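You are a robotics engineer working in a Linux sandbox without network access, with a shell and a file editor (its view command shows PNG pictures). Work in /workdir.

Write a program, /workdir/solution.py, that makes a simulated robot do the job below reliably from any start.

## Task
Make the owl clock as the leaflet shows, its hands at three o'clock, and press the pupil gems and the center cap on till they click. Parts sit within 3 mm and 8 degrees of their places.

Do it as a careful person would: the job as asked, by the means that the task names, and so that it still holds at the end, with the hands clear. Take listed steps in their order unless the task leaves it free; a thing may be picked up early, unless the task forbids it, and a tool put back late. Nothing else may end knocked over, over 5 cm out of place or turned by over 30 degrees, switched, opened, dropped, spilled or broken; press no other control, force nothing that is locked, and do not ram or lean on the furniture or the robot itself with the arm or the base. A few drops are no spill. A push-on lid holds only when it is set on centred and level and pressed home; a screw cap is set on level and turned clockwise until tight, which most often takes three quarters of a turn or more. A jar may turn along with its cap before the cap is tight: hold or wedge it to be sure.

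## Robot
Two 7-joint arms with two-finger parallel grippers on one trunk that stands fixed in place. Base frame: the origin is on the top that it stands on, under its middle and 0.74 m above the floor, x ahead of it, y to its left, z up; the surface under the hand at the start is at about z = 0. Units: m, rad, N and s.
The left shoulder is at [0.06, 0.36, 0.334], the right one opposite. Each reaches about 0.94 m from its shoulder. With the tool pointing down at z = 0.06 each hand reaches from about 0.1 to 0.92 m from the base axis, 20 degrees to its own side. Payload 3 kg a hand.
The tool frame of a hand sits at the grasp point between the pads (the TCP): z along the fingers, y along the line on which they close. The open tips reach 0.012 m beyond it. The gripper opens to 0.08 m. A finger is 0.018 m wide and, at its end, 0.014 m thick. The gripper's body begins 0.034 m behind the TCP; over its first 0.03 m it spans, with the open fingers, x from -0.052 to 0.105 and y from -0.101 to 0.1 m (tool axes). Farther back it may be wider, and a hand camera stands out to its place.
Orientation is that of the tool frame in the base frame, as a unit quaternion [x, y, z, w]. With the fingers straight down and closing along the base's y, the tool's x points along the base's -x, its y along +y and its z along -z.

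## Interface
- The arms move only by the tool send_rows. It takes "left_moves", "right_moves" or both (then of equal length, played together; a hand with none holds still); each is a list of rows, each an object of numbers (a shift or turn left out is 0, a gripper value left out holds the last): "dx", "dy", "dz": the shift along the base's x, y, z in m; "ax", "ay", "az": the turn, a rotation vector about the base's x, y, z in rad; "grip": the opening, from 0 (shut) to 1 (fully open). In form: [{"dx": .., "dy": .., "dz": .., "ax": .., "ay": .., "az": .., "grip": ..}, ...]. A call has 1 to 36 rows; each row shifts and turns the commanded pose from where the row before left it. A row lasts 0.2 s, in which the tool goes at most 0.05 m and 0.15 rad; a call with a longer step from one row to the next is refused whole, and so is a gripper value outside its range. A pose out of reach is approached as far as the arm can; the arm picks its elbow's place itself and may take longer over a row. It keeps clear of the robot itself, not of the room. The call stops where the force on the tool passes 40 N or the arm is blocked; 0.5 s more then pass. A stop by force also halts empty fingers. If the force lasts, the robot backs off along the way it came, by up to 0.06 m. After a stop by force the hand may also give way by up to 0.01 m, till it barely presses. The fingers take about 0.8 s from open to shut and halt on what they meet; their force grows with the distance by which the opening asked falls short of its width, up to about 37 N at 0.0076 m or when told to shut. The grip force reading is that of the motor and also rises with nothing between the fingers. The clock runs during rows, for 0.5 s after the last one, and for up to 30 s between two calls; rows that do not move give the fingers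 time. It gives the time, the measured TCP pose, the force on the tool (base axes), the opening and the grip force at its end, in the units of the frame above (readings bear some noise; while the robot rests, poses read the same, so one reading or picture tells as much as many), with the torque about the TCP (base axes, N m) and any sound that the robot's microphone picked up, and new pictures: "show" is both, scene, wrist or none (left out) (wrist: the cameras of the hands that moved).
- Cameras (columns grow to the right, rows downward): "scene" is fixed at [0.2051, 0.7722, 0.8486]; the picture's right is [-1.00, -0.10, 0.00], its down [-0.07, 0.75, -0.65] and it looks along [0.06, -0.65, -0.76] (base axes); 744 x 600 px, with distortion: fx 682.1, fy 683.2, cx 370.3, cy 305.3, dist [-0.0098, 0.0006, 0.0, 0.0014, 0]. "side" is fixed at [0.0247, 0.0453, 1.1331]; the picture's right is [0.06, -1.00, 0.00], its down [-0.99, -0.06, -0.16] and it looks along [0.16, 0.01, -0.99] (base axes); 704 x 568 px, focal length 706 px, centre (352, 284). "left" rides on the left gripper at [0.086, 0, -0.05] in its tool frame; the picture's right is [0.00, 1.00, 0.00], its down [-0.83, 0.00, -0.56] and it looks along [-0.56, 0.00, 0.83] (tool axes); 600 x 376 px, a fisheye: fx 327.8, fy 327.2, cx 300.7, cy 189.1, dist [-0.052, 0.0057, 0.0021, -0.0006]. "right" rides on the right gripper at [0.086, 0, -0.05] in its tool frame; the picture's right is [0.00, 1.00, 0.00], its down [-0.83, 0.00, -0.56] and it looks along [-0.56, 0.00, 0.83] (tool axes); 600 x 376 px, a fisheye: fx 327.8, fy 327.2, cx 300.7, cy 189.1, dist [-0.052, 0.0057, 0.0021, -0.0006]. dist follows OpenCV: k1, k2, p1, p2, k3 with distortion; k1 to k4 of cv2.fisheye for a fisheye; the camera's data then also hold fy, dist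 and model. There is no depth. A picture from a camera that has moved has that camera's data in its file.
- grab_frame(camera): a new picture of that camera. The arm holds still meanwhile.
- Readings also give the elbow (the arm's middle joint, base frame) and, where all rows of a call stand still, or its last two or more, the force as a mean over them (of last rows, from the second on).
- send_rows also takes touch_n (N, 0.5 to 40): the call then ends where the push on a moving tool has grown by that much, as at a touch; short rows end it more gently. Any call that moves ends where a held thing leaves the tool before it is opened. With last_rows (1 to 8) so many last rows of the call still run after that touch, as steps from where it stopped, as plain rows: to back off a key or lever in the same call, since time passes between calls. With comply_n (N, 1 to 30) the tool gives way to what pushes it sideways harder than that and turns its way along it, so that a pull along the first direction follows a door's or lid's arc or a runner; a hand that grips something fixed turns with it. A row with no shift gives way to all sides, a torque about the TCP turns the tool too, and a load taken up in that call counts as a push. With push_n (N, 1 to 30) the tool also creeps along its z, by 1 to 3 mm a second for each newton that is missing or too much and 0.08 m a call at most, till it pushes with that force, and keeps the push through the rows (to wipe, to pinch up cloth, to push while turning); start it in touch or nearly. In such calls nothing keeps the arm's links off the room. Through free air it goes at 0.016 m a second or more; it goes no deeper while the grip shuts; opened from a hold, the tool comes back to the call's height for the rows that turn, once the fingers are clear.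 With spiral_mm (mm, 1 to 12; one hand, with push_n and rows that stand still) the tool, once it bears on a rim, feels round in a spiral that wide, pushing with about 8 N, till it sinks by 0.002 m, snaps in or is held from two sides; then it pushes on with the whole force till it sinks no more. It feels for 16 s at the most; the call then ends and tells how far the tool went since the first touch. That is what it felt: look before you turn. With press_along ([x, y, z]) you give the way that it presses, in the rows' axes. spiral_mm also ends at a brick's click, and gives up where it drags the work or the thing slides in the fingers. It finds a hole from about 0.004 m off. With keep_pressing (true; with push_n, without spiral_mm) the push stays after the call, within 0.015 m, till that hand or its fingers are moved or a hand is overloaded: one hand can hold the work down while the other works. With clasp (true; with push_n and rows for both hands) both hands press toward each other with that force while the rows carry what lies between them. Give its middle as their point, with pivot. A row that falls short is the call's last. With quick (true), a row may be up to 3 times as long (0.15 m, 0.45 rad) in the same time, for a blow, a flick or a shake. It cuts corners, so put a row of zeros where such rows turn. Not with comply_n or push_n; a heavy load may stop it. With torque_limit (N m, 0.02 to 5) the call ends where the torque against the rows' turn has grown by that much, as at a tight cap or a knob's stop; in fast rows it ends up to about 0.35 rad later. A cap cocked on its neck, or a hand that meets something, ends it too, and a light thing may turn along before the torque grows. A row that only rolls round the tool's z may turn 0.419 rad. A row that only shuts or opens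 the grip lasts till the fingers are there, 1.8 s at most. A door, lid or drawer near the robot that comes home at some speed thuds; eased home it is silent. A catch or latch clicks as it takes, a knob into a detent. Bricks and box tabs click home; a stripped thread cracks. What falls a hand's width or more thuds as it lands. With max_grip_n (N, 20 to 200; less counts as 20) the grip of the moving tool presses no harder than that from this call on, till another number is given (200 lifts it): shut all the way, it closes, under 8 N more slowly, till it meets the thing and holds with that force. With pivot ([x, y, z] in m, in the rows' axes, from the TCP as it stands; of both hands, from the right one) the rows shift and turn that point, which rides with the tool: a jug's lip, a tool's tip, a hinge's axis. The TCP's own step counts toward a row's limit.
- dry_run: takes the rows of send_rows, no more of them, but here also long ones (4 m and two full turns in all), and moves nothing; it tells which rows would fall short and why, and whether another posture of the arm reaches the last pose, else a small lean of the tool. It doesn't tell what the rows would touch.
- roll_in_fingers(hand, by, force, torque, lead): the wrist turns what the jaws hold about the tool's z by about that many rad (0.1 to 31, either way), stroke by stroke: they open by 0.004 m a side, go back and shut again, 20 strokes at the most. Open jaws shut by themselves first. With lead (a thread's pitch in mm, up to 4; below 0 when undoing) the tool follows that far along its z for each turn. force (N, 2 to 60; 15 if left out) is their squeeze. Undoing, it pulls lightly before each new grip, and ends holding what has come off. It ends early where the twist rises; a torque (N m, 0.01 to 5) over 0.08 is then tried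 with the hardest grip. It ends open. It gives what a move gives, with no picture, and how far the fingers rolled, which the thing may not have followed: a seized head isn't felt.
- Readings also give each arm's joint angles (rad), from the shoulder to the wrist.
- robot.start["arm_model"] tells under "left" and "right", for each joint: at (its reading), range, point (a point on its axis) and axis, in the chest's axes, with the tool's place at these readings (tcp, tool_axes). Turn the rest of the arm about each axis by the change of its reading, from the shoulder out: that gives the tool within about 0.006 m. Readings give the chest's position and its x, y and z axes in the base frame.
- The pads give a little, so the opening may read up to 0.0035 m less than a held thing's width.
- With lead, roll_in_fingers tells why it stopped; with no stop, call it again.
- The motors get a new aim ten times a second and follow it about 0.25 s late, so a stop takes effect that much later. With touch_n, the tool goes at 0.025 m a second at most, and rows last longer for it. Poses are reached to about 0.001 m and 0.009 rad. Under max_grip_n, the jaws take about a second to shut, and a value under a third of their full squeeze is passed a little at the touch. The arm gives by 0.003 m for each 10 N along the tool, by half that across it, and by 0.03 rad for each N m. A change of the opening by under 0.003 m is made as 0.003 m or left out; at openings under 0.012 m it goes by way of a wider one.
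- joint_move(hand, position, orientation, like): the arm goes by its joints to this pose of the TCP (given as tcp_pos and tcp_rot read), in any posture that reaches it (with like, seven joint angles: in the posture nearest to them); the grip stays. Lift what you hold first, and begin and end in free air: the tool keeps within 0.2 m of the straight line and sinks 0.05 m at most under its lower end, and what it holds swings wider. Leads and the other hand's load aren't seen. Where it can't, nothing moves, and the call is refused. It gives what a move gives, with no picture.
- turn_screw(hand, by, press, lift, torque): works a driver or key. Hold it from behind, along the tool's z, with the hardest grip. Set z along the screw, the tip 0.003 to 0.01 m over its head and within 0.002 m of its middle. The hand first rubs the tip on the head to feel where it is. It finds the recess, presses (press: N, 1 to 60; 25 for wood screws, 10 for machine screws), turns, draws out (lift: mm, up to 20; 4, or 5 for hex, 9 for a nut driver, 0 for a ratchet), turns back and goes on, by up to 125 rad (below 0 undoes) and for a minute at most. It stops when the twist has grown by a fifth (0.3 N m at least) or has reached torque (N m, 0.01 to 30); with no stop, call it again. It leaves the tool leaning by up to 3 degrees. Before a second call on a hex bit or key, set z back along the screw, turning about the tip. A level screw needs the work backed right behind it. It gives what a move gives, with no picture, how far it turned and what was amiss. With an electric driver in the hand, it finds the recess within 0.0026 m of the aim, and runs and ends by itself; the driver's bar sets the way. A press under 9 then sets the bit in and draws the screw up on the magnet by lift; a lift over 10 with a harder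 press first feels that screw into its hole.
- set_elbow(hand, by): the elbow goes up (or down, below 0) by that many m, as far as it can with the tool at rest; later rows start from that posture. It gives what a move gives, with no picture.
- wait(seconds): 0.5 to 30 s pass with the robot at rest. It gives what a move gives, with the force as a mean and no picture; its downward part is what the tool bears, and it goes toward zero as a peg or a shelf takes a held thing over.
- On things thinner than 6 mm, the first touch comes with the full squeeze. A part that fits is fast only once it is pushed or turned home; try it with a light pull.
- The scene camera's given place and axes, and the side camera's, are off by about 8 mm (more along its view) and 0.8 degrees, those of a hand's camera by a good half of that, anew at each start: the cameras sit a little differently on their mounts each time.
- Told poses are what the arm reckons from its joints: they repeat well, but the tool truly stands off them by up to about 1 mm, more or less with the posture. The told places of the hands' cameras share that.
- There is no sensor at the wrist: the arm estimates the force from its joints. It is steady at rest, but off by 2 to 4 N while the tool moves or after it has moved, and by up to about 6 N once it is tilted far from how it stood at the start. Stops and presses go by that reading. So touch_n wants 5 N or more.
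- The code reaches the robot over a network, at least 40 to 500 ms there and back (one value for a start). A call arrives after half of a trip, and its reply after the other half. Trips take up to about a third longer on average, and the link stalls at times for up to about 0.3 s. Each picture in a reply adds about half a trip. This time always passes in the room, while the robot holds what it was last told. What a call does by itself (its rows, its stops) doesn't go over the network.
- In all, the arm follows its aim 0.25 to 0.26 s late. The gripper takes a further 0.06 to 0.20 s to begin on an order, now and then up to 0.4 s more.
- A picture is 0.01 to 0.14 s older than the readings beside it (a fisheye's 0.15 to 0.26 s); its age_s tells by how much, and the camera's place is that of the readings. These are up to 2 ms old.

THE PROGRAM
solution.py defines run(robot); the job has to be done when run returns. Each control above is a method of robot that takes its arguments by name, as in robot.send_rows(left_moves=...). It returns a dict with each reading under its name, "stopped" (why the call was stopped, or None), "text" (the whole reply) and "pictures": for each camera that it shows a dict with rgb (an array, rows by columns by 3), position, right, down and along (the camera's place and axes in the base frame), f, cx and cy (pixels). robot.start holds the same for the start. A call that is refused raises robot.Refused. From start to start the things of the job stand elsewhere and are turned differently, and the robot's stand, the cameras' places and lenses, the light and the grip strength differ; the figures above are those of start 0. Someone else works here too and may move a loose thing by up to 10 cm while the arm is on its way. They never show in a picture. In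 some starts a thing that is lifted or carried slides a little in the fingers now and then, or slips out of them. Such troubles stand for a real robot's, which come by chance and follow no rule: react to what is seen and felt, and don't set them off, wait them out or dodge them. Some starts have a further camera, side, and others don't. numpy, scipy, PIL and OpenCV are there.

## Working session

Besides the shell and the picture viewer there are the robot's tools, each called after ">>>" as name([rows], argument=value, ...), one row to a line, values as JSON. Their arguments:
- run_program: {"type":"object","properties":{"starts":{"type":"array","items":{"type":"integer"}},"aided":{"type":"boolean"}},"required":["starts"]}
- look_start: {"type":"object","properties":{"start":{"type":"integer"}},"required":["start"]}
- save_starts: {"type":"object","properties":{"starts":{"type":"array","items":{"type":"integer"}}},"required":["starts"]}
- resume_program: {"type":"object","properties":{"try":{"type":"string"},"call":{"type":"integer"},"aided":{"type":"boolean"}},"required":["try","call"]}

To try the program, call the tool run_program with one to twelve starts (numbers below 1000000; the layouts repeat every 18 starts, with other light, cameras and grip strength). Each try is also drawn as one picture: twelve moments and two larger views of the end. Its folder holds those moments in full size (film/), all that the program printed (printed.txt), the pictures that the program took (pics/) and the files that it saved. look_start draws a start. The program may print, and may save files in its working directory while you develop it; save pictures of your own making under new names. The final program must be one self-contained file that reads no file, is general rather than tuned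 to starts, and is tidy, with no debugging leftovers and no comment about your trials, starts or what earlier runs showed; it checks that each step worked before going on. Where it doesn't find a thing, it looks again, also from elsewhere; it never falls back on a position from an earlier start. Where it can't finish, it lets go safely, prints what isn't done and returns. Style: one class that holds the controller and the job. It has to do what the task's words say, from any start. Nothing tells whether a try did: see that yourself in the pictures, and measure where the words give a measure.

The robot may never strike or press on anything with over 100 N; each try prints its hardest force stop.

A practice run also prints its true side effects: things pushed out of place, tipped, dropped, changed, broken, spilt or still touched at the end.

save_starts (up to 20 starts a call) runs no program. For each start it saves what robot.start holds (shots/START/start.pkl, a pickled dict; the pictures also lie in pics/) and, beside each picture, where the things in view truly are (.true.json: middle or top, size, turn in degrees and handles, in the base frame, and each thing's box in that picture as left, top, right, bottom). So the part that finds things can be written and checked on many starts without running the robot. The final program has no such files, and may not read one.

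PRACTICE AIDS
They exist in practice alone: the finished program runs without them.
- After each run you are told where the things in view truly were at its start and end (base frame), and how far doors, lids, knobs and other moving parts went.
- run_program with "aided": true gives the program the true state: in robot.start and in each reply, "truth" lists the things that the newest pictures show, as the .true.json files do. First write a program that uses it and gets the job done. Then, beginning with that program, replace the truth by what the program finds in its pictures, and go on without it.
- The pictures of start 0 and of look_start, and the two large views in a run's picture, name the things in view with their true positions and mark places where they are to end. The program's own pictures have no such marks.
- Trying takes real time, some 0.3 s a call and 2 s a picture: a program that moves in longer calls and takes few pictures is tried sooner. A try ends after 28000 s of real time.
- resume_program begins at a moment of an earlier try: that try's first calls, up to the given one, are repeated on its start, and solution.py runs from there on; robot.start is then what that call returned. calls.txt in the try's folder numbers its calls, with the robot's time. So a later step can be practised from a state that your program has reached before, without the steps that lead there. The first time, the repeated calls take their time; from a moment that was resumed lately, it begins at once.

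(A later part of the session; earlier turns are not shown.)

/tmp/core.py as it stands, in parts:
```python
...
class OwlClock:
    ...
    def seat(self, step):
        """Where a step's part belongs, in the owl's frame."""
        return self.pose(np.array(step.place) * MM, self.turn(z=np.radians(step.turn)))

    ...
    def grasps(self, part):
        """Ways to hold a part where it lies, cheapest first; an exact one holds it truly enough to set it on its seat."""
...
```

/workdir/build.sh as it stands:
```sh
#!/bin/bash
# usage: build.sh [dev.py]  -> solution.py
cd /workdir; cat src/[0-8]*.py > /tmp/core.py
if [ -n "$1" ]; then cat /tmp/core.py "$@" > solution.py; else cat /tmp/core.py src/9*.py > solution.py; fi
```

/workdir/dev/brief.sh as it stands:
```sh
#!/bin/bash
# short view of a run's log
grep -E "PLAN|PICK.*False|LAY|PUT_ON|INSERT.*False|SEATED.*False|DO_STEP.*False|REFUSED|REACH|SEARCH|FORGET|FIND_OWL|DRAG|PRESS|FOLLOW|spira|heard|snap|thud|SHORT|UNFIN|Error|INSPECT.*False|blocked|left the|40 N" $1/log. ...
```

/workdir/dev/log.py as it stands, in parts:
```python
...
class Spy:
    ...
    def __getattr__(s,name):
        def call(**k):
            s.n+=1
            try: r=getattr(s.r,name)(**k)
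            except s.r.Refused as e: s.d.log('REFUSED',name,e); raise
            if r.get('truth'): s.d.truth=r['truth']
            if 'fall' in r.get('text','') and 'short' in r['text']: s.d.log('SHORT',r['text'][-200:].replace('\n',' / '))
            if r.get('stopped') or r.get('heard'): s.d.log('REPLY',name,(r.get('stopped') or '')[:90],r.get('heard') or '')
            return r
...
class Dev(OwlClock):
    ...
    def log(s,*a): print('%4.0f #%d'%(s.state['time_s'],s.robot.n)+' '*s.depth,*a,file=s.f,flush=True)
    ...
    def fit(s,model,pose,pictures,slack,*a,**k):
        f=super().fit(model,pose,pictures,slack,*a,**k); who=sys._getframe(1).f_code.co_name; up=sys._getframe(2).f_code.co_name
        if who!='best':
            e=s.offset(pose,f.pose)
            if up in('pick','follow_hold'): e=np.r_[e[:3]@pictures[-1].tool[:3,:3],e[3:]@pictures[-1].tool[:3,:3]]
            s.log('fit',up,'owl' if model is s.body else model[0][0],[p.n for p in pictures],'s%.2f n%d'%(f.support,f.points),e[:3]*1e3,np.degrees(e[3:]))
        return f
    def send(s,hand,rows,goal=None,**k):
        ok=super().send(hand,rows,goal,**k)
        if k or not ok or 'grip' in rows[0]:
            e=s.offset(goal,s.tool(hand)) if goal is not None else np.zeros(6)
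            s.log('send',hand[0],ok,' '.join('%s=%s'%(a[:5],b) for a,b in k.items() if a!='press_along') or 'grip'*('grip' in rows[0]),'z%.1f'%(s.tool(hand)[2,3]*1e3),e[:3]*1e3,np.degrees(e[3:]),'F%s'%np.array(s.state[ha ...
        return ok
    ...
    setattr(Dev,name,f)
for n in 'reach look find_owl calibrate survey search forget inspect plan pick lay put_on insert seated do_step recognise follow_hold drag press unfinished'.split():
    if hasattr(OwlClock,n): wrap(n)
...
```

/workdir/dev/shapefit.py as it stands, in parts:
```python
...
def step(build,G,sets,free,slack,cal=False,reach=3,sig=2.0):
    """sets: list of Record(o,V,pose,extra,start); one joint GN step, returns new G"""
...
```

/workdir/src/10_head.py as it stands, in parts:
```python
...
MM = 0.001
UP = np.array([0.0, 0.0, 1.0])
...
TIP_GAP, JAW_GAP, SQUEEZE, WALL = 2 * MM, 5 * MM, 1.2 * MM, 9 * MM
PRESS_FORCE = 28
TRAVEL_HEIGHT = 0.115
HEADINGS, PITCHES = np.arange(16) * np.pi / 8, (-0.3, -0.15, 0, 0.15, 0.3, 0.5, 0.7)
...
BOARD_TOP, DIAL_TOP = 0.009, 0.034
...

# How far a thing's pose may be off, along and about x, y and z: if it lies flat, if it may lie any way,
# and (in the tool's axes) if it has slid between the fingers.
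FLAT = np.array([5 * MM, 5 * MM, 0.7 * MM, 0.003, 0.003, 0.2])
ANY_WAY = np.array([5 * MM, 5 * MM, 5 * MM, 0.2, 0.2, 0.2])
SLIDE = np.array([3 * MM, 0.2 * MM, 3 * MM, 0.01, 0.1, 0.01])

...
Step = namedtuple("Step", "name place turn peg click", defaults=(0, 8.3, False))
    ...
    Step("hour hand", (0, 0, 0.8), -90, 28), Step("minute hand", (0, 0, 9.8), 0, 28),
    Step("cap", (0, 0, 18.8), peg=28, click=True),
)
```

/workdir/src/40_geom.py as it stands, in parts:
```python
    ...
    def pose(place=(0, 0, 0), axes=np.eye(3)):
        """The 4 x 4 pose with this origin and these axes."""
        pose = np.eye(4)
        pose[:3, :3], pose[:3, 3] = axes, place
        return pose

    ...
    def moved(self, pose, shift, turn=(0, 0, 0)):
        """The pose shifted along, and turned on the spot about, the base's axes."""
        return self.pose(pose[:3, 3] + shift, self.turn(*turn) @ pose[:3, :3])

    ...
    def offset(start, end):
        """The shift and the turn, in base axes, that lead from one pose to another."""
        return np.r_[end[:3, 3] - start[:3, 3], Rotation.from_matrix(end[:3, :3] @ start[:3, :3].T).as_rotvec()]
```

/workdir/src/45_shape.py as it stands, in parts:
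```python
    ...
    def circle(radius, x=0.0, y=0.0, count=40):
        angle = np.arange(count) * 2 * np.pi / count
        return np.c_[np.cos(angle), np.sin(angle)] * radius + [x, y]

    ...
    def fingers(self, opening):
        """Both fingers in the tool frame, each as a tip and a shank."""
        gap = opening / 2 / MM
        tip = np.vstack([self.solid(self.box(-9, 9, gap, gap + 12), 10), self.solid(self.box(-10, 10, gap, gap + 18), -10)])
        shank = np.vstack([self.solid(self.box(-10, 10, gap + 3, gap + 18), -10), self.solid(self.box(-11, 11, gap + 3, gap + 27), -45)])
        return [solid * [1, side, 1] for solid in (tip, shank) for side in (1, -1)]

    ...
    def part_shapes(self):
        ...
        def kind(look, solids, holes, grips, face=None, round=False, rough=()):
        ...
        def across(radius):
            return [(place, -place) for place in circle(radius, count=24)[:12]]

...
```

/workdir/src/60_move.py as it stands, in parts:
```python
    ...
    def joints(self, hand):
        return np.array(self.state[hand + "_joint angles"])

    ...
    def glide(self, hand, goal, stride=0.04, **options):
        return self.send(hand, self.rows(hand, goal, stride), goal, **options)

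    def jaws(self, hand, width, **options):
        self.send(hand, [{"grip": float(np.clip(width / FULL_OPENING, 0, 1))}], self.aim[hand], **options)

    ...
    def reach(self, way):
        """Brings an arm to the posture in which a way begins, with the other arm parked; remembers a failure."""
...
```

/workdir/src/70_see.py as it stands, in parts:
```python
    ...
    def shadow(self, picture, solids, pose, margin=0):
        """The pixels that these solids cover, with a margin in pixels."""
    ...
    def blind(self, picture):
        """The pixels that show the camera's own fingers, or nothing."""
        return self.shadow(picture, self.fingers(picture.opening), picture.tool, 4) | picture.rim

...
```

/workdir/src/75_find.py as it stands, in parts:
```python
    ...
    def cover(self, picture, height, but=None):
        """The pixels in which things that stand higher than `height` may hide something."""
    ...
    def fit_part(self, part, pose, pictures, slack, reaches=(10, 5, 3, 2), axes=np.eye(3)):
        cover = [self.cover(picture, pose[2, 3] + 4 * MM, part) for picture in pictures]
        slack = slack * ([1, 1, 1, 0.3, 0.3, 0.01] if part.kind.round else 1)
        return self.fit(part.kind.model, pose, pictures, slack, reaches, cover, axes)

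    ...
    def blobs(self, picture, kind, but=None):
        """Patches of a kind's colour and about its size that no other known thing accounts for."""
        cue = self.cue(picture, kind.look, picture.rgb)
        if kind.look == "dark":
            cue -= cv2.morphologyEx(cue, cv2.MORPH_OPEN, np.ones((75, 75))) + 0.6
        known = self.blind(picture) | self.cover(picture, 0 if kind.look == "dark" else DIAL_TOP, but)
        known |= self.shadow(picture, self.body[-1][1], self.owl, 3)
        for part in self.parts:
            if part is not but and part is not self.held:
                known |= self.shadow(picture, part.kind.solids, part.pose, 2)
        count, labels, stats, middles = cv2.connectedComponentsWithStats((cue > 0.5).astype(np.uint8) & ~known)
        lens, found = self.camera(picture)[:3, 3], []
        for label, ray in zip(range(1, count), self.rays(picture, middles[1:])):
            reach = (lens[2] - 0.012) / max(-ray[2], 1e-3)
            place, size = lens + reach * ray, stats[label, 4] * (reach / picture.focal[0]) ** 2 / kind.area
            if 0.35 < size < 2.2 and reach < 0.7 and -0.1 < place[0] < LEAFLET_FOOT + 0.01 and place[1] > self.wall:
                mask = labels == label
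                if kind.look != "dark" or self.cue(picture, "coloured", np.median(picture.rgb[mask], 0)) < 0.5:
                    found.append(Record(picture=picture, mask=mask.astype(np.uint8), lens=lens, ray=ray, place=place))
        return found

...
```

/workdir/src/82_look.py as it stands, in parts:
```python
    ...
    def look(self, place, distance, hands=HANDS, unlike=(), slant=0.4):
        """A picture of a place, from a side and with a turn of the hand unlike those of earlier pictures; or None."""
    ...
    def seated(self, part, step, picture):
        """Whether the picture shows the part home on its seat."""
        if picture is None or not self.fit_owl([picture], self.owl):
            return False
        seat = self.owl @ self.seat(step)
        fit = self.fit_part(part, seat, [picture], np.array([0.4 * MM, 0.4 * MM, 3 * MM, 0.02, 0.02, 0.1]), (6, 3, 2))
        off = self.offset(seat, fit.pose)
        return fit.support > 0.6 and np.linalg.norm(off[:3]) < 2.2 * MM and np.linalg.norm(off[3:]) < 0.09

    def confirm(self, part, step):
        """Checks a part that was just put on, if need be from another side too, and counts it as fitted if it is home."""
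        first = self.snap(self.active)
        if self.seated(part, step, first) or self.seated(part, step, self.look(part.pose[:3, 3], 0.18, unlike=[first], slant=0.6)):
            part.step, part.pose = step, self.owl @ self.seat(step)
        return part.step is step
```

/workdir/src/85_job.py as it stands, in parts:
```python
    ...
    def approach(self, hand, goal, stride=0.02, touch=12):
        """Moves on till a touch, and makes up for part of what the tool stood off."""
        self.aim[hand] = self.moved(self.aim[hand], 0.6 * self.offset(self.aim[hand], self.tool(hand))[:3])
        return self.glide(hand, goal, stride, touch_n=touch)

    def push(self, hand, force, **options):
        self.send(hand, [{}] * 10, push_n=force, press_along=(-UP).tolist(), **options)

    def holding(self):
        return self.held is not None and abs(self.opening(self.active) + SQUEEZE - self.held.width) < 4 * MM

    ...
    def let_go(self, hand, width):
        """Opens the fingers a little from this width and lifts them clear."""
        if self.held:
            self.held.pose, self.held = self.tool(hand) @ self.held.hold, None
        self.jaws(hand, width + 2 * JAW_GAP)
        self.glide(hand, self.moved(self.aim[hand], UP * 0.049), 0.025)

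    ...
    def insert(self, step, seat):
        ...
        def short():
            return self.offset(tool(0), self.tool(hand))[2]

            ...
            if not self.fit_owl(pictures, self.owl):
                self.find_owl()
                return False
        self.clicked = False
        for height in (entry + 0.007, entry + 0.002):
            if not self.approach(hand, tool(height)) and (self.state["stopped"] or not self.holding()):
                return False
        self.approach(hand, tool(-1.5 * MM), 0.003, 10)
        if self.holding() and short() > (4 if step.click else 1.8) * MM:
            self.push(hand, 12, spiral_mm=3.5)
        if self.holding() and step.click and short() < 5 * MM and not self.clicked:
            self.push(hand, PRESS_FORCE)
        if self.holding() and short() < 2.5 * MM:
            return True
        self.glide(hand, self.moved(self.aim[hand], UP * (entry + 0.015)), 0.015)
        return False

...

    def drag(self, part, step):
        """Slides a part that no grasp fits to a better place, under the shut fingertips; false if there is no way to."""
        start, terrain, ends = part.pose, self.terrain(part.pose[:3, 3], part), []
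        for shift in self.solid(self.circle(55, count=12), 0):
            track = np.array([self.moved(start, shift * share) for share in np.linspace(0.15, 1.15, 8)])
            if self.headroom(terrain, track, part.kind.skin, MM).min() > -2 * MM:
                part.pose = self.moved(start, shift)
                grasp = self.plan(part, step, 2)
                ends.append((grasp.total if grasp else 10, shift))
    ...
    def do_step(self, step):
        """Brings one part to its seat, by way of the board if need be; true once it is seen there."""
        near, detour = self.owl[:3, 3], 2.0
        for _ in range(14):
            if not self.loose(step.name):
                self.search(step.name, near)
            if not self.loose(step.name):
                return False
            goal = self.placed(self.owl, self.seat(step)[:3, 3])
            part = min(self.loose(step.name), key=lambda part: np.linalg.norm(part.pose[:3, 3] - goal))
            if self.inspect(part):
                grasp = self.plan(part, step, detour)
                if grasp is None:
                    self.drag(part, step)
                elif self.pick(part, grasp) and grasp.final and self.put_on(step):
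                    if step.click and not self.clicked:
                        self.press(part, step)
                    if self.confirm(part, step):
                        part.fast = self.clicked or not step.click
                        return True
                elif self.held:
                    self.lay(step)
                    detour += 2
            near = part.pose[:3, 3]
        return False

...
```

```bash
cd /workdir && ls runs/010_start3 runs/010_start0; tail -c 2500 runs/010_start3/printed.txt; awk '/DO_STEP gem/{c++} c>=2' runs/010_start0/log.txt | sed -e 's/  */ /g' | cut -c1-170 | grep -v "fit keep\|fit fit_owl" | head -50
```

```text
runs/010_start0:
calls.txt
dump.pkl
film
film.png
log.txt
pics
printed.txt
solution.py

runs/010_start3:
calls.txt
dump.pkl
film
film.png
log.txt
pics
printed.txt
solution.py
Not done: cap
Traceback (most recent call last):
  File "solution.py", line 1378, in run
    finally: pickle.dump(d.dump,open('dump.pkl','wb'))
             ~~~~~~~~~~~^^^^^^^^^^^^^^^^^^^^^^^^^^^^^^
_pickle.PicklingError: Can't pickle <class '<run_path>.Step'>: import of module '<run_path>' failed
 805 #484 DO_STEP gem -> True
 816 #491 RECOGNISE -> fit s0.99 True
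 816 #491 INSPECT hour hand[198.4 -60.1 8.6] h83 l0 -> True
 816 #491 PLAN hour hand[198.4 -60.1 8.6] h83 l0 -> way(left True tot0.1 g0.0 w18 at[198. -60. 23.] z[0.0, 0.0, -1.0] yaw113)
 829 #495 send l True grip z115.4 [0. 0.2 0.4] [-0.2 -0. 0.1] F[ 2.9 0. -0.4] w28.3
 832 #498 fit pick red [115] s0.99 n109 [ 0.2 0.1 -0. ] [ 0. -0. -0.]
 835 #499 send l True touch=12 z47.6 [ 0.5 -0. -0.4] [-0.2 -0. 0.1] F[ 2.4 -0.5 0.2] w28.3
 836 #501 fit pick red [115, 116] s0.98 n229 [-0.1 -0.1 0.1] [ 0. -0. -0.2]
 839 #502 send l True touch=12 z23.0 [-0.5 -0.3 0.1] [-0.2 -0. -0.1] F[1.6 1.4 0.3] w28.3
 840 #504 fit pick red [115, 116, 117] s0.92 n326 [-0. 0. -0.1] [ 0.1 -0.1 -0.3]
 840 #504 fit pick red [117] s0.84 n103 [-0.3 0. -0. ] [ 0.1 -0.1 -0.3]
 843 #505 send l True grip z23.0 [-0.4 -0.1 0.1] [-0.2 -0. -0.1] F[1.5 1.4 0.3] w16.0
 844 #507 fit pick red [118] s0.74 n50 [-0.6 0.1 -0. ] [-0. -0.1 -1.5]
 844 #507 fit pick red [118] s0.72 n49 [ 0.3 0. -0.4] [-0. -0.4 -0. ]
 848 #509 PICK hour hand[198.3 -60.2 8.7] h83 l0 -> True
 855 #513 fit follow_hold red [119] s0.81 n57 [1.6 0.2 0.1] [0.2 0.8 0. ]
 855 #513 FOLLOW_HOLD pic119 -> True
 855 #513 fit insert owl [119] s0.94 n418 [-0.2 -0.9 -0.1] [-0. 0.1 0.1]
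 859 #516 fit follow_hold red [120] s0.86 n59 [-0.6 0.2 -0. ] [ 0.2 0.1 -0. ]
 859 #516 fit insert owl [119, 120] s0.95 n811 [ 0.1 -0.1 -0.1] [-0. 0.1 0. ]
 861 #517 send l True touch=12 z83.7 [0.6 0.1 0.3] [ 0.2 -0. -0.2] F[ 2.1 1.4 -0.6] w16.0
 862 #518 send l True touch=12 z78.0 [-0.5 0.1 -0.4] [ 0.2 -0. -0.2] F[ 2.8 -0.2 0.5] w16.0
 862 #519 REPLY send_rows stopped in row 11 (left hand): the force on the tool changed by as much as was asked; the 
 865 #519 send l False touch=10 z49.0 [0.1 0.1 1.3] [ 0.2 -0. -0.2] F[ 1. -0.1 0.7] w16.0
 865 #519 INSERT hour hand -> True
 866 #520 send l True grip z49.0 [0. 0. 0.] [0. 0. 0.] F[ 1.3 -0.1 0.3] w27.0
 868 #521 PUT_ON hour hand -> True
 869 #523 fit seated owl [121] s0.93 n368 [ 0.1 -0.1 -0.1] [-0. 0. 0.1]
 869 #523 fit seated red [121] s0.79 n87 [0.3 0.1 0.1] [-0.4 0. 6.3]
 869 #523 SEATED hour hand[338.6 45.1 34.6] h-89 l0 -> False
 877 #527 fit seated owl [122] s0.96 n331 [-0.4 -0. 0.2] [ 0. -0.1 -0. ]
 877 #527 fit seated red [122] s0.87 n87 [ 0. -0.2 -0.6] [-0.2 0.2 6.5]
 877 #527 SEATED hour hand[338.6 45.1 34.6] h-89 l0 -> False
 888 #533 FORGET hour hand[338.6 45.1 34.6] h-89 l0 -> None
 888 #533 INSPECT hour hand[338.6 45.1 34.6] h-89 l0 -> False
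 985 #584 SEARCH hour hand -> None
 985 #584 DO_STEP hour hand -> False
 990 #587 fit seated owl [139] s0.88 n357 [-0.2 -1.1 -0.1] [-0.1 -0.1 0.2]
 990 #587 fit seated purple [139] s0.88 n133 [ 0. -0. -0.5] [-0.4 -0.3 0.9]
 990 #587 SEATED wing[353.5 -30.4 33.6] h3 l0 -> True
 990 #587 fit seated owl [139] s0.87 n356 [ 0. -0. -0.1] [-0.1 -0.1 0. ]
 990 #587 fit seated pink [139] s0.95 n115 [ 0. 0. -0.5] [-0.2 0.2 0.2]
 990 #587 SEATED foot[264.2 73.2 33.4] h1 l0 -> True
 990 #587 fit seated owl [139] s0.87 n356 [-0. 0. -0.1] [-0.1 -0.1 0. ]
 990 #587 fit seated pink [139] s0.91 n106 [-0.1 0. -0.6] [-0.3 0.1 -0.3]
 990 #587 SEATED foot[265.5 13.2 33.4] h1 l0 -> True
 990 #587 fit seated owl [139] s0.87 n357 [-0. 0. -0.1] [-0.1 -0.1 -0. ]
 990 #587 fit seated orange [139] s0.99 n118 [-0.2 -0.1 -0.3] [-0.5 -0.6 0.1]
 990 #587 SEATED beak[410.5 46.3 33.6] h1 l0 -> True
 990 #587 fit seated owl [139] s0.87 n357 [-0. -0. -0.1] [-0.1 -0.1 0. ]
```

```bash
cd /workdir && for r in 010_start0 010_start3; do grep -E "touch=10|spira|push_|snap|INSERT" runs/$r/log.txt | sed -e 's/  */ /g' | cut -c1-130; echo; done
```

```text
 247 #135 send l True touch=10 z47.6 [ 0.4 -0.3 1.8] [ 0.2 0.1 -0.2] F[-0.2 0.8 2.2] w32.2
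 247 #135 INSERT wing -> True
 302 #173 send l True touch=10 z47.4 [ 0.4 -0. 1.1] [ 0.1 -0. 0.1] F[0.9 0.5 1. ] w32.2
 302 #173 INSERT wing -> True
 370 #212 send r False touch=10 z55.7 [-0.2 -0. 8.9] [-0. 0. -0.2] F[-1.4 0.7 0.3] w22.2
 373 #213 send r False push_=12 spira=3.5 z48.2 [0. 0. 0.] [0. 0. 0.] F[-1.5 0.7 1.4] w22.2
 373 #213 INSERT foot -> True
 444 #256 send r False touch=10 z58.1 [0.3 0.2 9.6] [-0.1 -0.1 -0.1] F[-1.3 1.2 0.7] w34.6
 448 #257 send r False push_=12 spira=3.5 z50.1 [0. 0. 0.] [0. 0. 0.] F[-1.3 -0.4 2.5] w34.5
 448 #257 INSERT foot -> True
 549 #326 send r True touch=10 z46.8 [0.3 0.3 0.9] [-0.1 -0.1 0.2] F[-2.2 -0.3 4.5] w23.4
 549 #326 INSERT beak -> True
 603 #363 send r False touch=10 z64.6 [ 0.3 -0.6 18.1] [ 0.3 -0. 0.2] F[-0.9 0.1 1.4] w49.7
 607 #364 send r False push_=12 spira=3.5 z48.4 [0. 0. 0.] [0. 0. 0.] F[-0.6 -0.2 1.6] w49.7
 607 #364 INSERT yellow eye -> True
 660 #401 send r False touch=10 z63.4 [ 0.5 0.2 17.6] [-0.2 0.1 -0. ] F[-1.5 1.5 0.3] w51.0
 678 #402 send r False push_=12 spira=3.5 z46.2 [0. 0. 0.] [0. 0. 0.] F[-5.1 4.1 6.5] w50.8
 678 #402 INSERT teal eye -> True
 732 #439 send r False touch=10 z65.0 [ 0.5 -0. 9.3] [ 0.1 -0. -0.1] F[-1.6 1.2 -1.2] w17.3
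 732 #440 REPLY send_rows stopped in row 10 (right hand): it sank and bears again, or is held from two sides; the co snap
 736 #440 send r False push_=12 spira=3.5 z58.5 [0. 0. 0.] [0. 0. 0.] F[-1. 1. 1.3] w17.2
 736 #440 INSERT gem -> True
 798 #479 send r False touch=10 z64.0 [0.8 0.1 8.6] [-0.1 -0.1 -0.1] F[-1.1 -1. -0.1] w17.3
 798 #480 REPLY send_rows stopped in row 10 (right hand): it sank and bears again, or is held from two sides; the co snap
 801 #480 send r False push_=12 spira=3.5 z57.3 [0. 0. 0.] [0. 0. 0.] F[0.2 1.2 2.3] w17.2
 801 #480 INSERT gem -> True
 865 #519 send l False touch=10 z49.0 [0.1 0.1 1.3] [ 0.2 -0. -0.2] F[ 1. -0.1 0.7] w16.0
 865 #519 INSERT hour hand -> True

 136 #88 send r False touch=10 z50.3 [-0.5 0.3 1.4] [0.1 0. 0.2] F[1.8 1.1 0.7] w32.1
 136 #88 INSERT wing -> True
 189 #131 send l True touch=10 z48.0 [ 0.2 -0.7 1.2] [ 0.1 -0.1 -0.1] F[0.4 0.4 2.2] w32.2
 189 #131 INSERT wing -> True
 233 #168 send l False touch=10 z49.8 [0.1 0.3 1.3] [-0.1 0.1 0.2] F[-0.4 0.8 2.3] w21.7
 233 #168 INSERT foot -> True
 311 #221 send r False touch=10 z57.3 [0.7 0.4 8.5] [ 0.2 -0.1 0.1] F[ 0.6 -0.1 -1.4] w34.4
 329 #222 send r False push_=12 spira=3.5 z49.4 [0. 0. 0.] [0. 0. 0.] F[1.6 1.7 4.5] w34.3
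 329 #222 INSERT foot -> True
 381 #265 send l True touch=10 z47.5 [ 0.2 -0.1 1.1] [0.1 0. 0.2] F[-1.1 0.7 2.1] w23.2
 381 #265 INSERT beak -> True
 422 #302 send l False touch=10 z48.9 [0.1 0.2 2. ] [-0.2 -0.1 0.1] F[-0.1 0.9 1.1] w49.7
 422 #302 INSERT yellow eye -> True
 462 #339 send l False touch=10 z63.8 [ 0.1 -0. 17.2] [ 0.1 -0.1 0.1] F[-0.8 0.3 -0.6] w50.3
 480 #340 send l False push_=12 spira=3.5 z46.1 [0. 0. 0.] [0. 0. 0.] F[-7.2 -3.7 9.2] w49.6
 480 #340 INSERT teal eye -> True
 526 #380 send r False touch=10 z63.6 [-0.1 0.2 8.2] [0.1 0.1 0. ] F[ 0.9 -0.7 -2.2] w17.8
 544 #381 send r False push_=12 spira=3.5 z58.7 [0. 0. 0.] [0. 0. 0.] F[ 5.6 -5.8 7.5] w17.8
 544 #382 REPLY send_rows snap
 546 #382 send r False push_=28 z54.9 [0. 0. 0.] [0. 0. 0.] F[ 2.4 -10.5 26.5] w17.6
 546 #382 INSERT gem -> True
 588 #419 send r False touch=10 z59.1 [ 0.1 -0. 3.3] [-0.1 0. 0.1] F[1.2 0.7 2.4] w17.6
 588 #420 REPLY send_rows snap
 590 #420 send r False push_=28 z57.9 [0. 0. 0.] [0. 0. 0.] F[-6.1 -5.8 26.7] w17.6
 590 #420 INSERT gem -> True
 644 #461 send l True touch=10 z49.2 [ 0.5 -0.2 0.6] [-0.2 0.2 -0.1] F[-1.2 0.9 4.3] w16.9
 644 #461 INSERT hour hand -> True
 692 #501 send l True touch=10 z60.0 [ 0.9 -0.2 1. ] [ 0.1 -0.3 -0.1] F[-0.2 0.8 3.8] w16.0
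 692 #501 INSERT minute hand -> True
 730 #538 REPLY send_rows snap
 732 #538 send l True touch=10 z67.8 [ 0.1 -0.1 1.6] [-0. -0.1 -0.3] F[-0.1 2.9 5.2] w14.8
 732 #538 INSERT cap -> True
```

```bash
cd /workdir && python - <<'EOF'
import re
def sub(f,a,b):
    s=open(f).read(); assert s.count(a)==1,(f,a,s.count(a)); open(f,'w').write(s.replace(a,b))
sub('src/10_head.py','PRESS_FORCE = 28\n','PUSH_FORCE, PRESS_FORCE = 12, 20\n')
sub('src/10_head.py','# How far a thing\'s pose may be off, along and about x, y and z: if it lies flat, if it may lie any way,\n# and (in the tool\'s axes) if it has slid between the fingers.\n',
 '# How far a thing\'s pose may be off, along and about x, y and z: if it lies flat, if it may lie any way,\n# if it is on its pegs, and (in the tool\'s axes) if it has slid between the fingers.\n')
sub('src/10_head.py','SLIDE = np','PEGGED = np.array([0.4 * MM, 0.4 * MM, 3 * MM, 0.02, 0.02, 0.15])\nSLIDE = np')
sub('src/45_shape.py','circle(radius, count=24)[:12]','circle(radius, count=16)[:8]')
sub('src/75_find.py','''        known = self.blind(picture) | self.cover(picture, 0 if kind.look == "dark" else DIAL_TOP, but)
        known |= self.shadow(picture, self.body[-1][1], self.owl, 3)
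''','''        known = self.blind(picture) | self.cover(picture, 0 if kind.look == "dark" else DIAL_TOP, but)
        if kind.look == "dark":
            known |= self.shadow(picture, self.body[-1][1], self.owl, 3)
''')
sub('src/82_look.py','''        """Whether the picture shows the part home on its seat."""
''','''        """Whether the picture shows the part down on its seat; notes how far it is turned there."""
''')
sub('src/82_look.py','''        fit = self.fit_part(part, seat, [picture], np.array([0.4 * MM, 0.4 * MM, 3 * MM, 0.02, 0.02, 0.1]), (6, 3, 2))
        off = self.offset(seat, fit.pose)
        return fit.support > 0.6 and np.linalg.norm(off[:3]) < 2.2 * MM and np.linalg.norm(off[3:]) < 0.09
''','''        fit = self.fit_part(part, seat, [picture], PEGGED, (12, 6, 3, 2)[step.name not in POINTERS:])
        off = self.offset(seat, fit.pose)
        part.askew = off[5]
        borne_out = fit.points > 15 and fit.support > (0.3 if step.click and part.fast else 0.6)
        return borne_out and np.linalg.norm(off[:3]) < 2.5 * MM and np.linalg.norm(off[3:5]) < 0.09
''')
sub('src/10_head.py','''    Step("cap", (0, 0, 18.8), peg=28, click=True),
)
''','''    Step("cap", (0, 0, 18.8), peg=28, click=True),
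)
POINTERS = ("hour hand", "minute hand")
''')
sub('src/85_job.py','self.send(hand, [{}] * 10, push_n','self.send(hand, [{}] * 14, push_n')
sub('src/85_job.py','''        if self.holding() and short() > (4 if step.click else 1.8) * MM:
            self.push(hand, 12, spiral_mm=3.5)
        if self.holding() and step.click and short() < 5 * MM and not self.clicked:
            self.push(hand, PRESS_FORCE)
        if self.holding() and short() < 2.5 * MM:
            return True
''','''        for again in (False, True):
            if again and self.holding() and short() > 4 * MM and not self.clicked:
                self.push(hand, PUSH_FORCE, spiral_mm=3.5)
            if self.holding() and not (self.clicked if step.click else short() < 2 * MM):
                self.push(hand, PRESS_FORCE if step.click else PUSH_FORCE)
        if self.holding() and (self.clicked or short() < 2.5 * MM):
            return True
''')
sub('src/85_job.py','''                    if self.confirm(part, step):
                        part.fast = self.clicked or not step.click
                        return True
''','''                    part.fast = self.clicked or not step.click
                    if self.confirm(part, step):
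                        return step.name not in POINTERS or self.point(part)
''')
sub('src/85_job.py','''    def drag(self''','''    def point(self, part):
        """Turns a clock hand by its hub till it points where it should; true if it then does."""
        pictures = []
        for _ in range(4):
            picture = self.look(part.pose[:3, 3], 0.17, unlike=pictures, slant=0.1)
            pictures = [] if picture is None else [picture]
            if not self.seated(part, part.step, picture):
                continue
            if abs(part.askew) < 0.045:
                break
            part.pose, pictures = self.moved(part.pose, (0, 0, 0), UP * part.askew), []
            ways = self.ways(self.active, [grasp for grasp in self.grasps(part) if grasp.exact][:24])
            if ways and self.reach(ways[0]):
                hand, grasp = self.active, ways[0]
                self.jaws(hand, grasp.width + 2 * JAW_GAP)
                if self.glide(hand, self.moved(grasp.pose, UP * 0.035), 0.02) and self.approach(hand, grasp.pose):
                    self.jaws(hand, 0)
                    self.glide(hand, self.owl @ self.seat(part.step) @ np.linalg.inv(part.pose) @ grasp.pose)
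                self.let_go(hand, grasp.width)
        return abs(part.askew) < 0.12

    def drag(self''')
sub('dev/log.py',"drag press unfinished'","drag press point unfinished'")
sub('dev/log.py',"except s.r.Refused as e: s.d.log('REFUSED',name,e); raise","except s.r.Refused as e: s.d.log('REFUSED',name,str(e)[:60],'\\n   from',s.d.joints(k['hand']).round(2).tolist() if 'hand' in k else '','to',np.round(k.get('like',0),2).tolist(),k.get('hand')); raise")
EOF
sed -n '/def unfinished/,$p' src/85_job.py
```

```text
    def unfinished(self):
        """The steps whose parts have not clicked, or that no view of the owl shows on their seats."""
        unseen, pictures = [part for part in self.parts if part.step], []
        for _ in range(4):
            if unseen:
                picture = self.look(unseen[0].pose[:3, 3], 0.2, unlike=pictures, slant=0.5)
                pictures += filter(None, [picture])
                unseen = [part for part in unseen if not self.seated(part, part.step, picture)]
        done = [part.step for part in self.parts if part.step and part.fast and all(part is not other for other in unseen)]
        return [step for step in STEPS if step not in done]

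    def build(self):
        """Does the leaflet's steps in their order, checks the clock and takes the hands away."""
        if self.survey():
            for step in STEPS:
                if not self.do_step(step):
                    break
        left = self.unfinished()
        print("Not done: " + ", ".join(step.name for step in left) if left else "The owl clock is made.")
        for hand in HANDS:
            self.park(hand)
```

```bash
cd /workdir && python - <<'EOF'
def sub(f,a,b):
    s=open(f).read(); assert s.count(a)==1,(f,a,s.count(a)); open(f,'w').write(s.replace(a,b))
sub('src/85_job.py','''                        return step.name not in POINTERS or self.point(part)
''','''                        return True
''')
sub('src/85_job.py','''till it points where it should; true if it then does."""''','''till it points where it should."""''')
sub('src/85_job.py','''                self.let_go(hand, grasp.width)
        return abs(part.askew) < 0.12
''','''                self.let_go(hand, grasp.width)
''')
sub('src/85_job.py','''                if not self.do_step(step):
                    break
''','''                if not self.do_step(step):
                    break
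                pointers = [part for part in self.parts if part.step and part.name in POINTERS]
                if pointers:
                    self.point(max(pointers, key=lambda part: part.pose[2, 3]))
''')
sub('src/85_job.py','''        done = [part.step for part in self.parts if part.step and part.fast and all(part is not other for other in unseen)]
''','''        done = [part.step for part in self.parts
                if part.step and part.fast and abs(part.askew) < 0.12 and all(part is not other for other in unseen)]
''')
sub('src/85_job.py','"""The steps whose parts have not clicked, or that no view of the owl shows on their seats."""','"""The steps whose parts have not clicked, or that no view of the owl shows truly on their seats."""')
EOF
./build.sh dev/log.py && python -c "import ast;ast.parse(open('solution.py').read())" && timeout 500 python dev/t_plan.py 1 17 2>&1 | tail -30 | cut -c1-160
```

```text
1 13s  wing:r wing:l foot:ls3.3>l foot:r2.7 beak:l yell:l teal:l gem:r gem:r hour:NONE(0) minu:l1.1 cap:l
17 13s  wing:ls1.9>l wing:l foot:r1.7 foot:r3.3 beak:r yell:r teal:r gem:r gem:r hour:l minu:ls1.5>l cap:l
```

>>> run_program(starts=[1,5,17,8], aided=true)

```text
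start 1: the program ran to its end; ended at 853 s after 607 calls; force stops 1, the hardest at 40 N; side effects: none; picture: runs/011_start1/film.png
truly, at the start (base frame, m): owl clock body middle [0.325, -0.02, 0.036], turned -90.0 degrees; owl wing middle [0.297, 0.234, 0.014], turned 104.0 degrees; yellow eye disc middle [0.4, -0.195, 0.014], turned -90.0 degrees; owl foot middle [0.127, 0.018, 0.005], turned 95.0 degrees; owl wing middle [0.379, -0.282, 0.014], turned -105.0 degrees; teal eye disc middle [0.4, 0.155, 0.014], turned -90.0 degrees; owl foot middle [0.188, 0.272, 0.014], turned -166.0 degrees; owl beak middle [0.319, -0.17, 0.014], turned -70.0 degrees; hour hand middle [0.153, -0.195, 0.006], turned 85.0 degrees; minute hand middle [0.254, -0.289, 0.014], turned -172.0 degrees; pupil gem middle [0.31, 0.125, 0.016], turned -90.0 degrees; pupil gem middle [0.273, 0.148, 0.016], turned 120.0 degrees; center cap middle [0.348, -0.212, 0.016], turned -173.0 degrees; owl clock leaflet middle [0.595, -0.02, 0.133], turned -90.0 degrees; beige project board middle [0.325, -0.02, 0.005], turned -90.0 degrees
truly, at the end (base frame, m): owl clock body middle [0.325, -0.019, 0.036], turned -89.0 degrees; owl wing middle [0.299, 0.057, 0.039], turned -91.0 degrees; yellow eye disc middle [0.399, 0.016, 0.039], turned -24.0 degrees; owl foot middle [0.213, -0.049, 0.039], turned -90.0 degrees; owl wing middle [0.301, -0.094, 0.039], turned -88.0 degrees; teal eye disc middle [0.4, -0.052, 0.039], turned -82.0 degrees; owl foot middle [0.213, 0.01, 0.039], turned -89.0 degrees; owl beak middle [0.361, -0.018, 0.039], turned -89.0 degrees; hour hand middle [0.289, -0.03, 0.04], turned 179.0 degrees; minute hand middle [0.307, -0.019, 0.049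], turned -91.0 degrees; pupil gem middle [0.399, 0.017, 0.05], turned -161.0 degrees; pupil gem middle [0.399, -0.051, 0.05], turned 56.0 degrees; center cap middle [0.29, -0.019, 0.061], turned -111.0 degrees
The owl clock is made.

start 5: the program ran to its end; ended at 942 s after 713 calls; force stops 0; side effects: none; picture: runs/011_start5/film.png
truly, at the start (base frame, m): owl clock body middle [0.325, 0.08, 0.036], turned -90.0 degrees; owl wing middle [0.439, 0.335, 0.014], turned 89.0 degrees; yellow eye disc middle [0.429, -0.072, 0.014], turned 125.0 degrees; owl foot middle [0.035, 0.223, 0.005], turned -54.0 degrees; owl wing middle [0.377, -0.233, 0.014], turned -157.0 degrees; teal eye disc middle [0.424, 0.256, 0.014], turned -7.0 degrees; owl foot middle [0.138, 0.24, 0.005], turned -41.0 degrees; owl beak middle [0.362, -0.114, 0.014], turned 178.0 degrees; hour hand middle [0.178, -0.049, 0.014], turned 102.0 degrees; minute hand middle [0.153, -0.135, 0.01], turned 50.0 degrees; pupil gem middle [0.31, 0.225, 0.016], turned -90.0 degrees; pupil gem middle [0.272, 0.269, 0.016], turned 77.0 degrees; center cap middle [0.32, -0.125, 0.016], turned -90.0 degrees; owl clock leaflet middle [0.596, 0.064, 0.133], turned -90.0 degrees; beige project board middle [0.325, 0.08, 0.005], turned -90.0 degrees
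truly, at the end (base frame, m): owl clock body middle [0.323, 0.078, 0.036], turned -91.0 degrees; owl wing middle [0.299, 0.154, 0.039], turned -93.0 degrees; yellow eye disc middle [0.397, 0.111, 0.039], turned 155.0 degrees; owl foot middle [0.211, 0.05, 0.039], turned -91.0 degrees; owl wing middle [0.297, 0.003, 0.039], turned -89.0 degrees; teal eye disc middle [0.397, 0.043, 0.039], turned -91.0 degrees; owl foot middle [0.212, 0.11, 0.039], turned -91.0 degrees; owl beak middle [0.359, 0.078, 0.039], turned -90.0 degrees; hour hand middle [0.288, 0.068, 0.04], turned 179.0 degrees; minute hand middle [0.306, 0.079, 0.049], turned -91.0 degrees; pupil gem middle [0.397, 0.111, 0.05], turned -159.0 degrees; pupil gem middle [0.397, 0.043, 0.05], turned -56.0 degrees; center cap middle [0.288, 0.079, 0.061], turned -36.0 degrees
The owl clock is made.

start 17: the program ran to its end; ended at 1285 s after 750 calls; force stops 0; side effects: none; picture: runs/011_start17/film.png
truly, at the start (base frame, m): owl clock body middle [0.325, 0.08, 0.036], turned -90.0 degrees; owl wing middle [0.359, 0.411, 0.013], turned 13.0 degrees; yellow eye disc middle [0.431, -0.114, 0.014], turned -14.0 degrees; owl foot middle [0.082, 0.186, 0.005], turned 98.0 degrees; owl wing middle [0.384, -0.218, 0.014], turned -62.0 degrees; teal eye disc middle [0.4, 0.255, 0.014], turned -90.0 degrees; owl foot middle [0.251, 0.33, 0.014], turned -52.0 degrees; owl beak middle [0.319, -0.071, 0.014], turned -70.0 degrees; hour hand middle [0.229, -0.076, 0.014], turned -21.0 degrees; minute hand middle [0.279, -0.269, 0.006], turned 170.0 degrees; pupil gem middle [0.31, 0.225, 0.016], turned -90.0 degrees; pupil gem middle [0.31, 0.28, 0.016], turned -90.0 degrees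; center cap middle [0.32, -0.125, 0.016], turned -90.0 degrees; owl clock leaflet middle [0.595, 0.08, 0.133], turned -90.0 degrees; beige project board middle [0.325, 0.08, 0.005], turned -90.0 degrees
truly, at the end (base frame, m): owl clock body middle [0.331, 0.075, 0.036], turned -91.0 degrees; owl wing middle [0.308, 0.151, 0.039], turned -93.0 degrees; yellow eye disc middle [0.406, 0.108, 0.039], turned -24.0 degrees; owl foot middle [0.22, 0.108, 0.039], turned -91.0 degrees; owl wing middle [0.304, 0.0, 0.039], turned -89.0 degrees; teal eye disc middle [0.404, 0.04, 0.039], turned 170.0 degrees; owl foot middle [0.22, 0.047, 0.039], turned -91.0 degrees; owl beak middle [0.367, 0.075, 0.039], turned -92.0 degrees; hour hand middle [0.296, 0.066, 0.04], turned 178.0 degrees; minute hand middle [0.279, -0.269, 0.006], turned 170.0 degrees; pupil gem middle [0.406, 0.108, 0.05], turned -160.0 degrees; pupil gem middle [0.405, 0.04, 0.05], turned 112.0 degrees; center cap middle [0.32, -0.125, 0.016], turned -90.0 degrees
Not done: minute hand, cap

start 8: the program ran to its end; ended at 235 s after 117 calls; force stops 0; side effects: none; picture: runs/011_start8/film.png
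truly, at the start (base frame, m): owl clock body middle [0.325, -0.02, 0.036], turned -90.0 degrees; owl wing middle [0.297, 0.316, 0.013], turned -12.0 degrees; yellow eye disc middle [0.4, -0.195, 0.014], turned -90.0 degrees; owl foot middle [0.129, 0.107, 0.005], turned -78.0 degrees; owl wing middle [0.347, -0.338, 0.014], turned 125.0 degrees; teal eye disc middle [0.414, 0.199, 0.014], turned -63.0 degrees; owl foot middle [0.208, 0.27, 0.014], turned 65.0 degrees; owl beak middle [0.465, -0.172, 0.014], turned 128.0 degrees; hour hand middle [0.152, -0.177, 0.01], turned 71.0 degrees; minute hand middle [0.163, -0.245, 0.013], turned -153.0 degrees; pupil gem middle [0.294, 0.116, 0.016], turned -169.0 degrees; pupil gem middle [0.278, 0.154, 0.016], turned -126.0 degrees; center cap middle [0.32, -0.225, 0.016], turned -90.0 degrees; owl clock leaflet middle [0.599, -0.025, 0.133], turned -90.0 degrees; beige project board middle [0.325, -0.02, 0.005], turned -90.0 degrees
truly, at the end (base frame, m): owl clock body middle [0.325, -0.02, 0.036], turned -90.0 degrees; owl wing middle [0.297, 0.316, 0.013], turned -12.0 degrees; yellow eye disc middle [0.4, -0.195, 0.014], turned -90.0 degrees; owl foot middle [0.129, 0.107, 0.005], turned -78.0 degrees; owl wing middle [0.347, -0.338, 0.014], turned 125.0 degrees; teal eye disc middle [0.414, 0.199, 0.014], turned -63.0 degrees; owl foot middle [0.208, 0.27, 0.014], turned 65.0 degrees; owl beak middle [0.465, -0.172, 0.014], turned 128.0 degrees; hour hand middle [0.152, -0.177, 0.01], turned 71.0 degrees; minute hand middle [0.163, -0.245, 0.013], turned -153.0 degrees; pupil gem middle [0.294, 0.116, 0.016], turned -169.0 degrees; pupil gem middle [0.278, 0.154, 0.016], turned -126.0 degrees; center cap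 middle [0.32, -0.225, 0.016], turned -90.0 degrees
Not done: wing, wing, foot, foot, beak, yellow eye, teal eye, gem, gem, hour hand, minute hand, cap
```

```bash
cd /workdir; sed -e 's/  */ /g' runs/011_start8/log.txt | cut -c1-150 | head -50; echo; dev/brief.sh runs/011_start17 130 | tail -32
```

```text
 7 #4 fit spot_owl owl [0] s0.96 n539 [-2.6 4.2 11.7] [-0.1 -0.4 -0.1]
 7 #4 FIND_OWL .. -> pic0
 7 #4 fit survey pale [0] s0.30 n26 [-3.1 0.8 0. ] [ 0. 0. -0.1]
 34 #17 fit spot_owl owl [4] s0.19 n7 [-2.8 -3. 0.1] [-0. 0. 1.9]
 38 #20 fit spot_owl owl [5] s0.00 n0 [0. 0. 0.] [0. 0. 0.]
 46 #23 fit spot_owl owl [6] s0.00 n0 [0. 0. 0.] [0. 0. 0.]
 52 #26 fit spot_owl owl [7] s0.00 n0 [0. 0. 0.] [0. 0. 0.]
 60 #29 fit spot_owl owl [8] s1.00 n10 [-10.6 1.2 -0. ] [-0. 0. -8.8]
 66 #32 fit spot_owl owl [9] s0.09 n6 [-7. 9. 0.3] [-0. -0. 9.2]
 66 #32 FIND_OWL .. -> None
 87 #44 fit spot_owl owl [13] s0.60 n32 [-7.7 -3.3 0.8] [-0. 0. 1.2]
 92 #47 fit spot_owl owl [14] s0.00 n0 [0. 0. 0.] [0. 0. 0.]
 100 #50 fit spot_owl owl [15] s0.00 n0 [0. 0. 0.] [0. 0. 0.]
 106 #53 fit spot_owl owl [16] s0.00 n0 [0. 0. 0.] [0. 0. 0.]
 110 #56 fit spot_owl owl [17] s0.17 n28 [ 3.8 0.3 -0. ] [ 0. -0. -9.5]
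 117 #60 fit spot_owl owl [18] s0.11 n8 [-0.1 4.3 0.1] [-0. -0. 6.5]
 117 #60 FIND_OWL .. -> None
 138 #72 fit spot_owl owl [22] s0.75 n61 [ 3.2 -5.6 1.9] [-0. -0. -0.]
 143 #75 fit spot_owl owl [23] s0.00 n0 [0. 0. 0.] [0. 0. 0.]
 151 #78 fit spot_owl owl [24] s0.00 n0 [0. 0. 0.] [0. 0. 0.]
 158 #81 fit spot_owl owl [25] s0.00 n0 [0. 0. 0.] [0. 0. 0.]
 165 #84 fit spot_owl owl [26] s1.00 n4 [-1.9 -1. 0.1] [ 0. -0. -4.7]
 171 #87 fit spot_owl owl [27] s0.05 n4 [-8.9 7.4 0.3] [-0. -0. 4.2]
 171 #87 FIND_OWL .. -> None
 192 #99 fit spot_owl owl [31] s0.57 n8 [-2. -2.6 0.1] [-0. 0. 1.9]
 196 #102 fit spot_owl owl [32] s0.00 n0 [0. 0. 0.] [0. 0. 0.]
 205 #105 fit spot_owl owl [33] s0.00 n0 [0. 0. 0.] [0. 0. 0.]
 211 #108 fit spot_owl owl [34] s0.00 n0 [0. 0. 0.] [0. 0. 0.]
 219 #111 fit spot_owl owl [35] s0.90 n9 [-9.5 1.7 -0.1] [-0. 0. -8.6]
 225 #114 fit spot_owl owl [36] s0.08 n5 [-13.8 18.3 0.8] [-0. -0. 2.1]
 225 #114 FIND_OWL .. -> None
 225 #114 CALIBRATE left -> False
 225 #114 mount [0. 0. 0. 0. 0. 0.]
 225 #114 SURVEY -> False
 225 #114 [] [-0.2 0.2]
 225 #114 UNFINISHED -> ..

 814 #512 PICK minute hand[ 262. -261.5 9.8] h-10 l94 TILTED -> False
 845 #527 FORGET minute hand[ 262. -261.5 9.8] h-10 l94 TILTED -> None
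 845 #527 INSPECT minute hand[ 262. -261.5 9.8] h-10 l94 TILTED -> False
 909 #559 SEARCH minute hand -> None
 920 #565 PLAN minute hand[ 262. -262.2 8.1] h-10 l89 TILTED -> way(left False tot2.8 g1.2 w18 at[ 262. -274. 18.] z[-0.15, 0.03, 
 937 #573 PICK minute hand[ 261.9 -260.6 8.5] h-10 l90 TILTED -> False
 959 #584 PLAN minute hand[ 260. -263.1 3.4] h-9 l90 TILTED -> None
 959 #584 DRAG minute hand[ 260. -263.1 3.4] h-9 l90 TILTED -> False
 972 #590 PLAN minute hand[ 258.7 -262.1 2.6] h-10 l89 TILTED -> None
 972 #590 DRAG minute hand[ 258.7 -262.1 2.6] h-10 l89 TILTED -> False
 984 #596 PLAN minute hand[ 262.1 -261.5 9. ] h-11 l93 TILTED -> way(left False tot2.6 g1.6 w18 at[ 258. -272. 18.] z[0.15, -0.03,
 993 #601 PICK minute hand[ 262.1 -261.5 9. ] h-11 l93 TILTED -> False
1007 #608 PLAN minute hand[ 261.9 -261.4 9.8] h-10 l92 TILTED -> way(left False tot1.6 g1.2 w18 at[ 262. -273. 18.] z[-0.16, 0.03,
1024 #616 PICK minute hand[ 262.3 -260.3 8.8] h-10 l95 TILTED -> False
1045 #627 PLAN minute hand[ 260.9 -261.5 6.1] h-11 l90 TILTED -> way(left False tot2.1 g1.4 w18 at[ 260. -273. 17.] z[-0.1, 0.02, 
1063 #636 PICK minute hand[ 262.1 -261.6 9. ] h-10 l91 TILTED -> False
1078 #645 PLAN minute hand[ 262.6 -261.5 10.1] h-11 l94 TILTED -> way(left False tot2.5 g2.3 w18 at[ 259. -272. 19.] z[0.1, -0.17,
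1094 #654 PICK minute hand[ 262.5 -260. 8.4] h-11 l95 TILTED -> False
1115 #664 PLAN minute hand[ 261.4 -262.2 7.3] h-10 l89 TILTED -> way(left False tot3.0 g1.2 w18 at[ 261. -274. 18.] z[-0.14, 0.03,
1125 #669 PICK minute hand[ 261.4 -262.2 7.3] h-10 l89 TILTED -> False
1137 #676 PLAN minute hand[ 261.9 -262. 9.4] h-10 l88 TILTED -> way(left False tot2.7 g1.2 w18 at[ 262. -274. 18.] z[-0.16, 0.03, 
1151 #684 PICK minute hand[ 262.1 -258.3 6.6] h-11 l93 TILTED -> False
1172 #694 PLAN minute hand[ 262. -262.2 7.7] h-10 l89 TILTED -> way(left False tot1.5 g1.2 w18 at[ 262. -274. 18.] z[-0.15, 0.03, 
1188 #703 PICK minute hand[ 262.1 -259.6 7.6] h-10 l92 TILTED -> False
1209 #714 PLAN minute hand[ 262.5 -262.7 6.8] h-10 l89 TILTED -> way(left False tot1.5 g1.2 w18 at[ 262. -274. 17.] z[-0.14, 0.02,
1224 #722 PICK minute hand[ 262.1 -261.6 9.1] h-11 l91 TILTED -> False
1247 #733 PLAN minute hand[ 262.3 -261.6 8.7] h-11 l91 TILTED -> way(left False tot2.1 g0.2 w18 at[ 259. -265. 19.] z[0.22, -0.04,
1258 #738 PICK minute hand[ 262.3 -261.6 8.7] h-11 l91 TILTED -> False
1258 #738 DO_STEP minute hand -> False
1265 #742 SEATED foot[223.3 107.6 33.6] h-1 l0 -> False
1265 #742 SEATED beak[368.3 74.4 33.4] h-1 l0 -> False
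1280 #748 UNFINISHED -> ..
```

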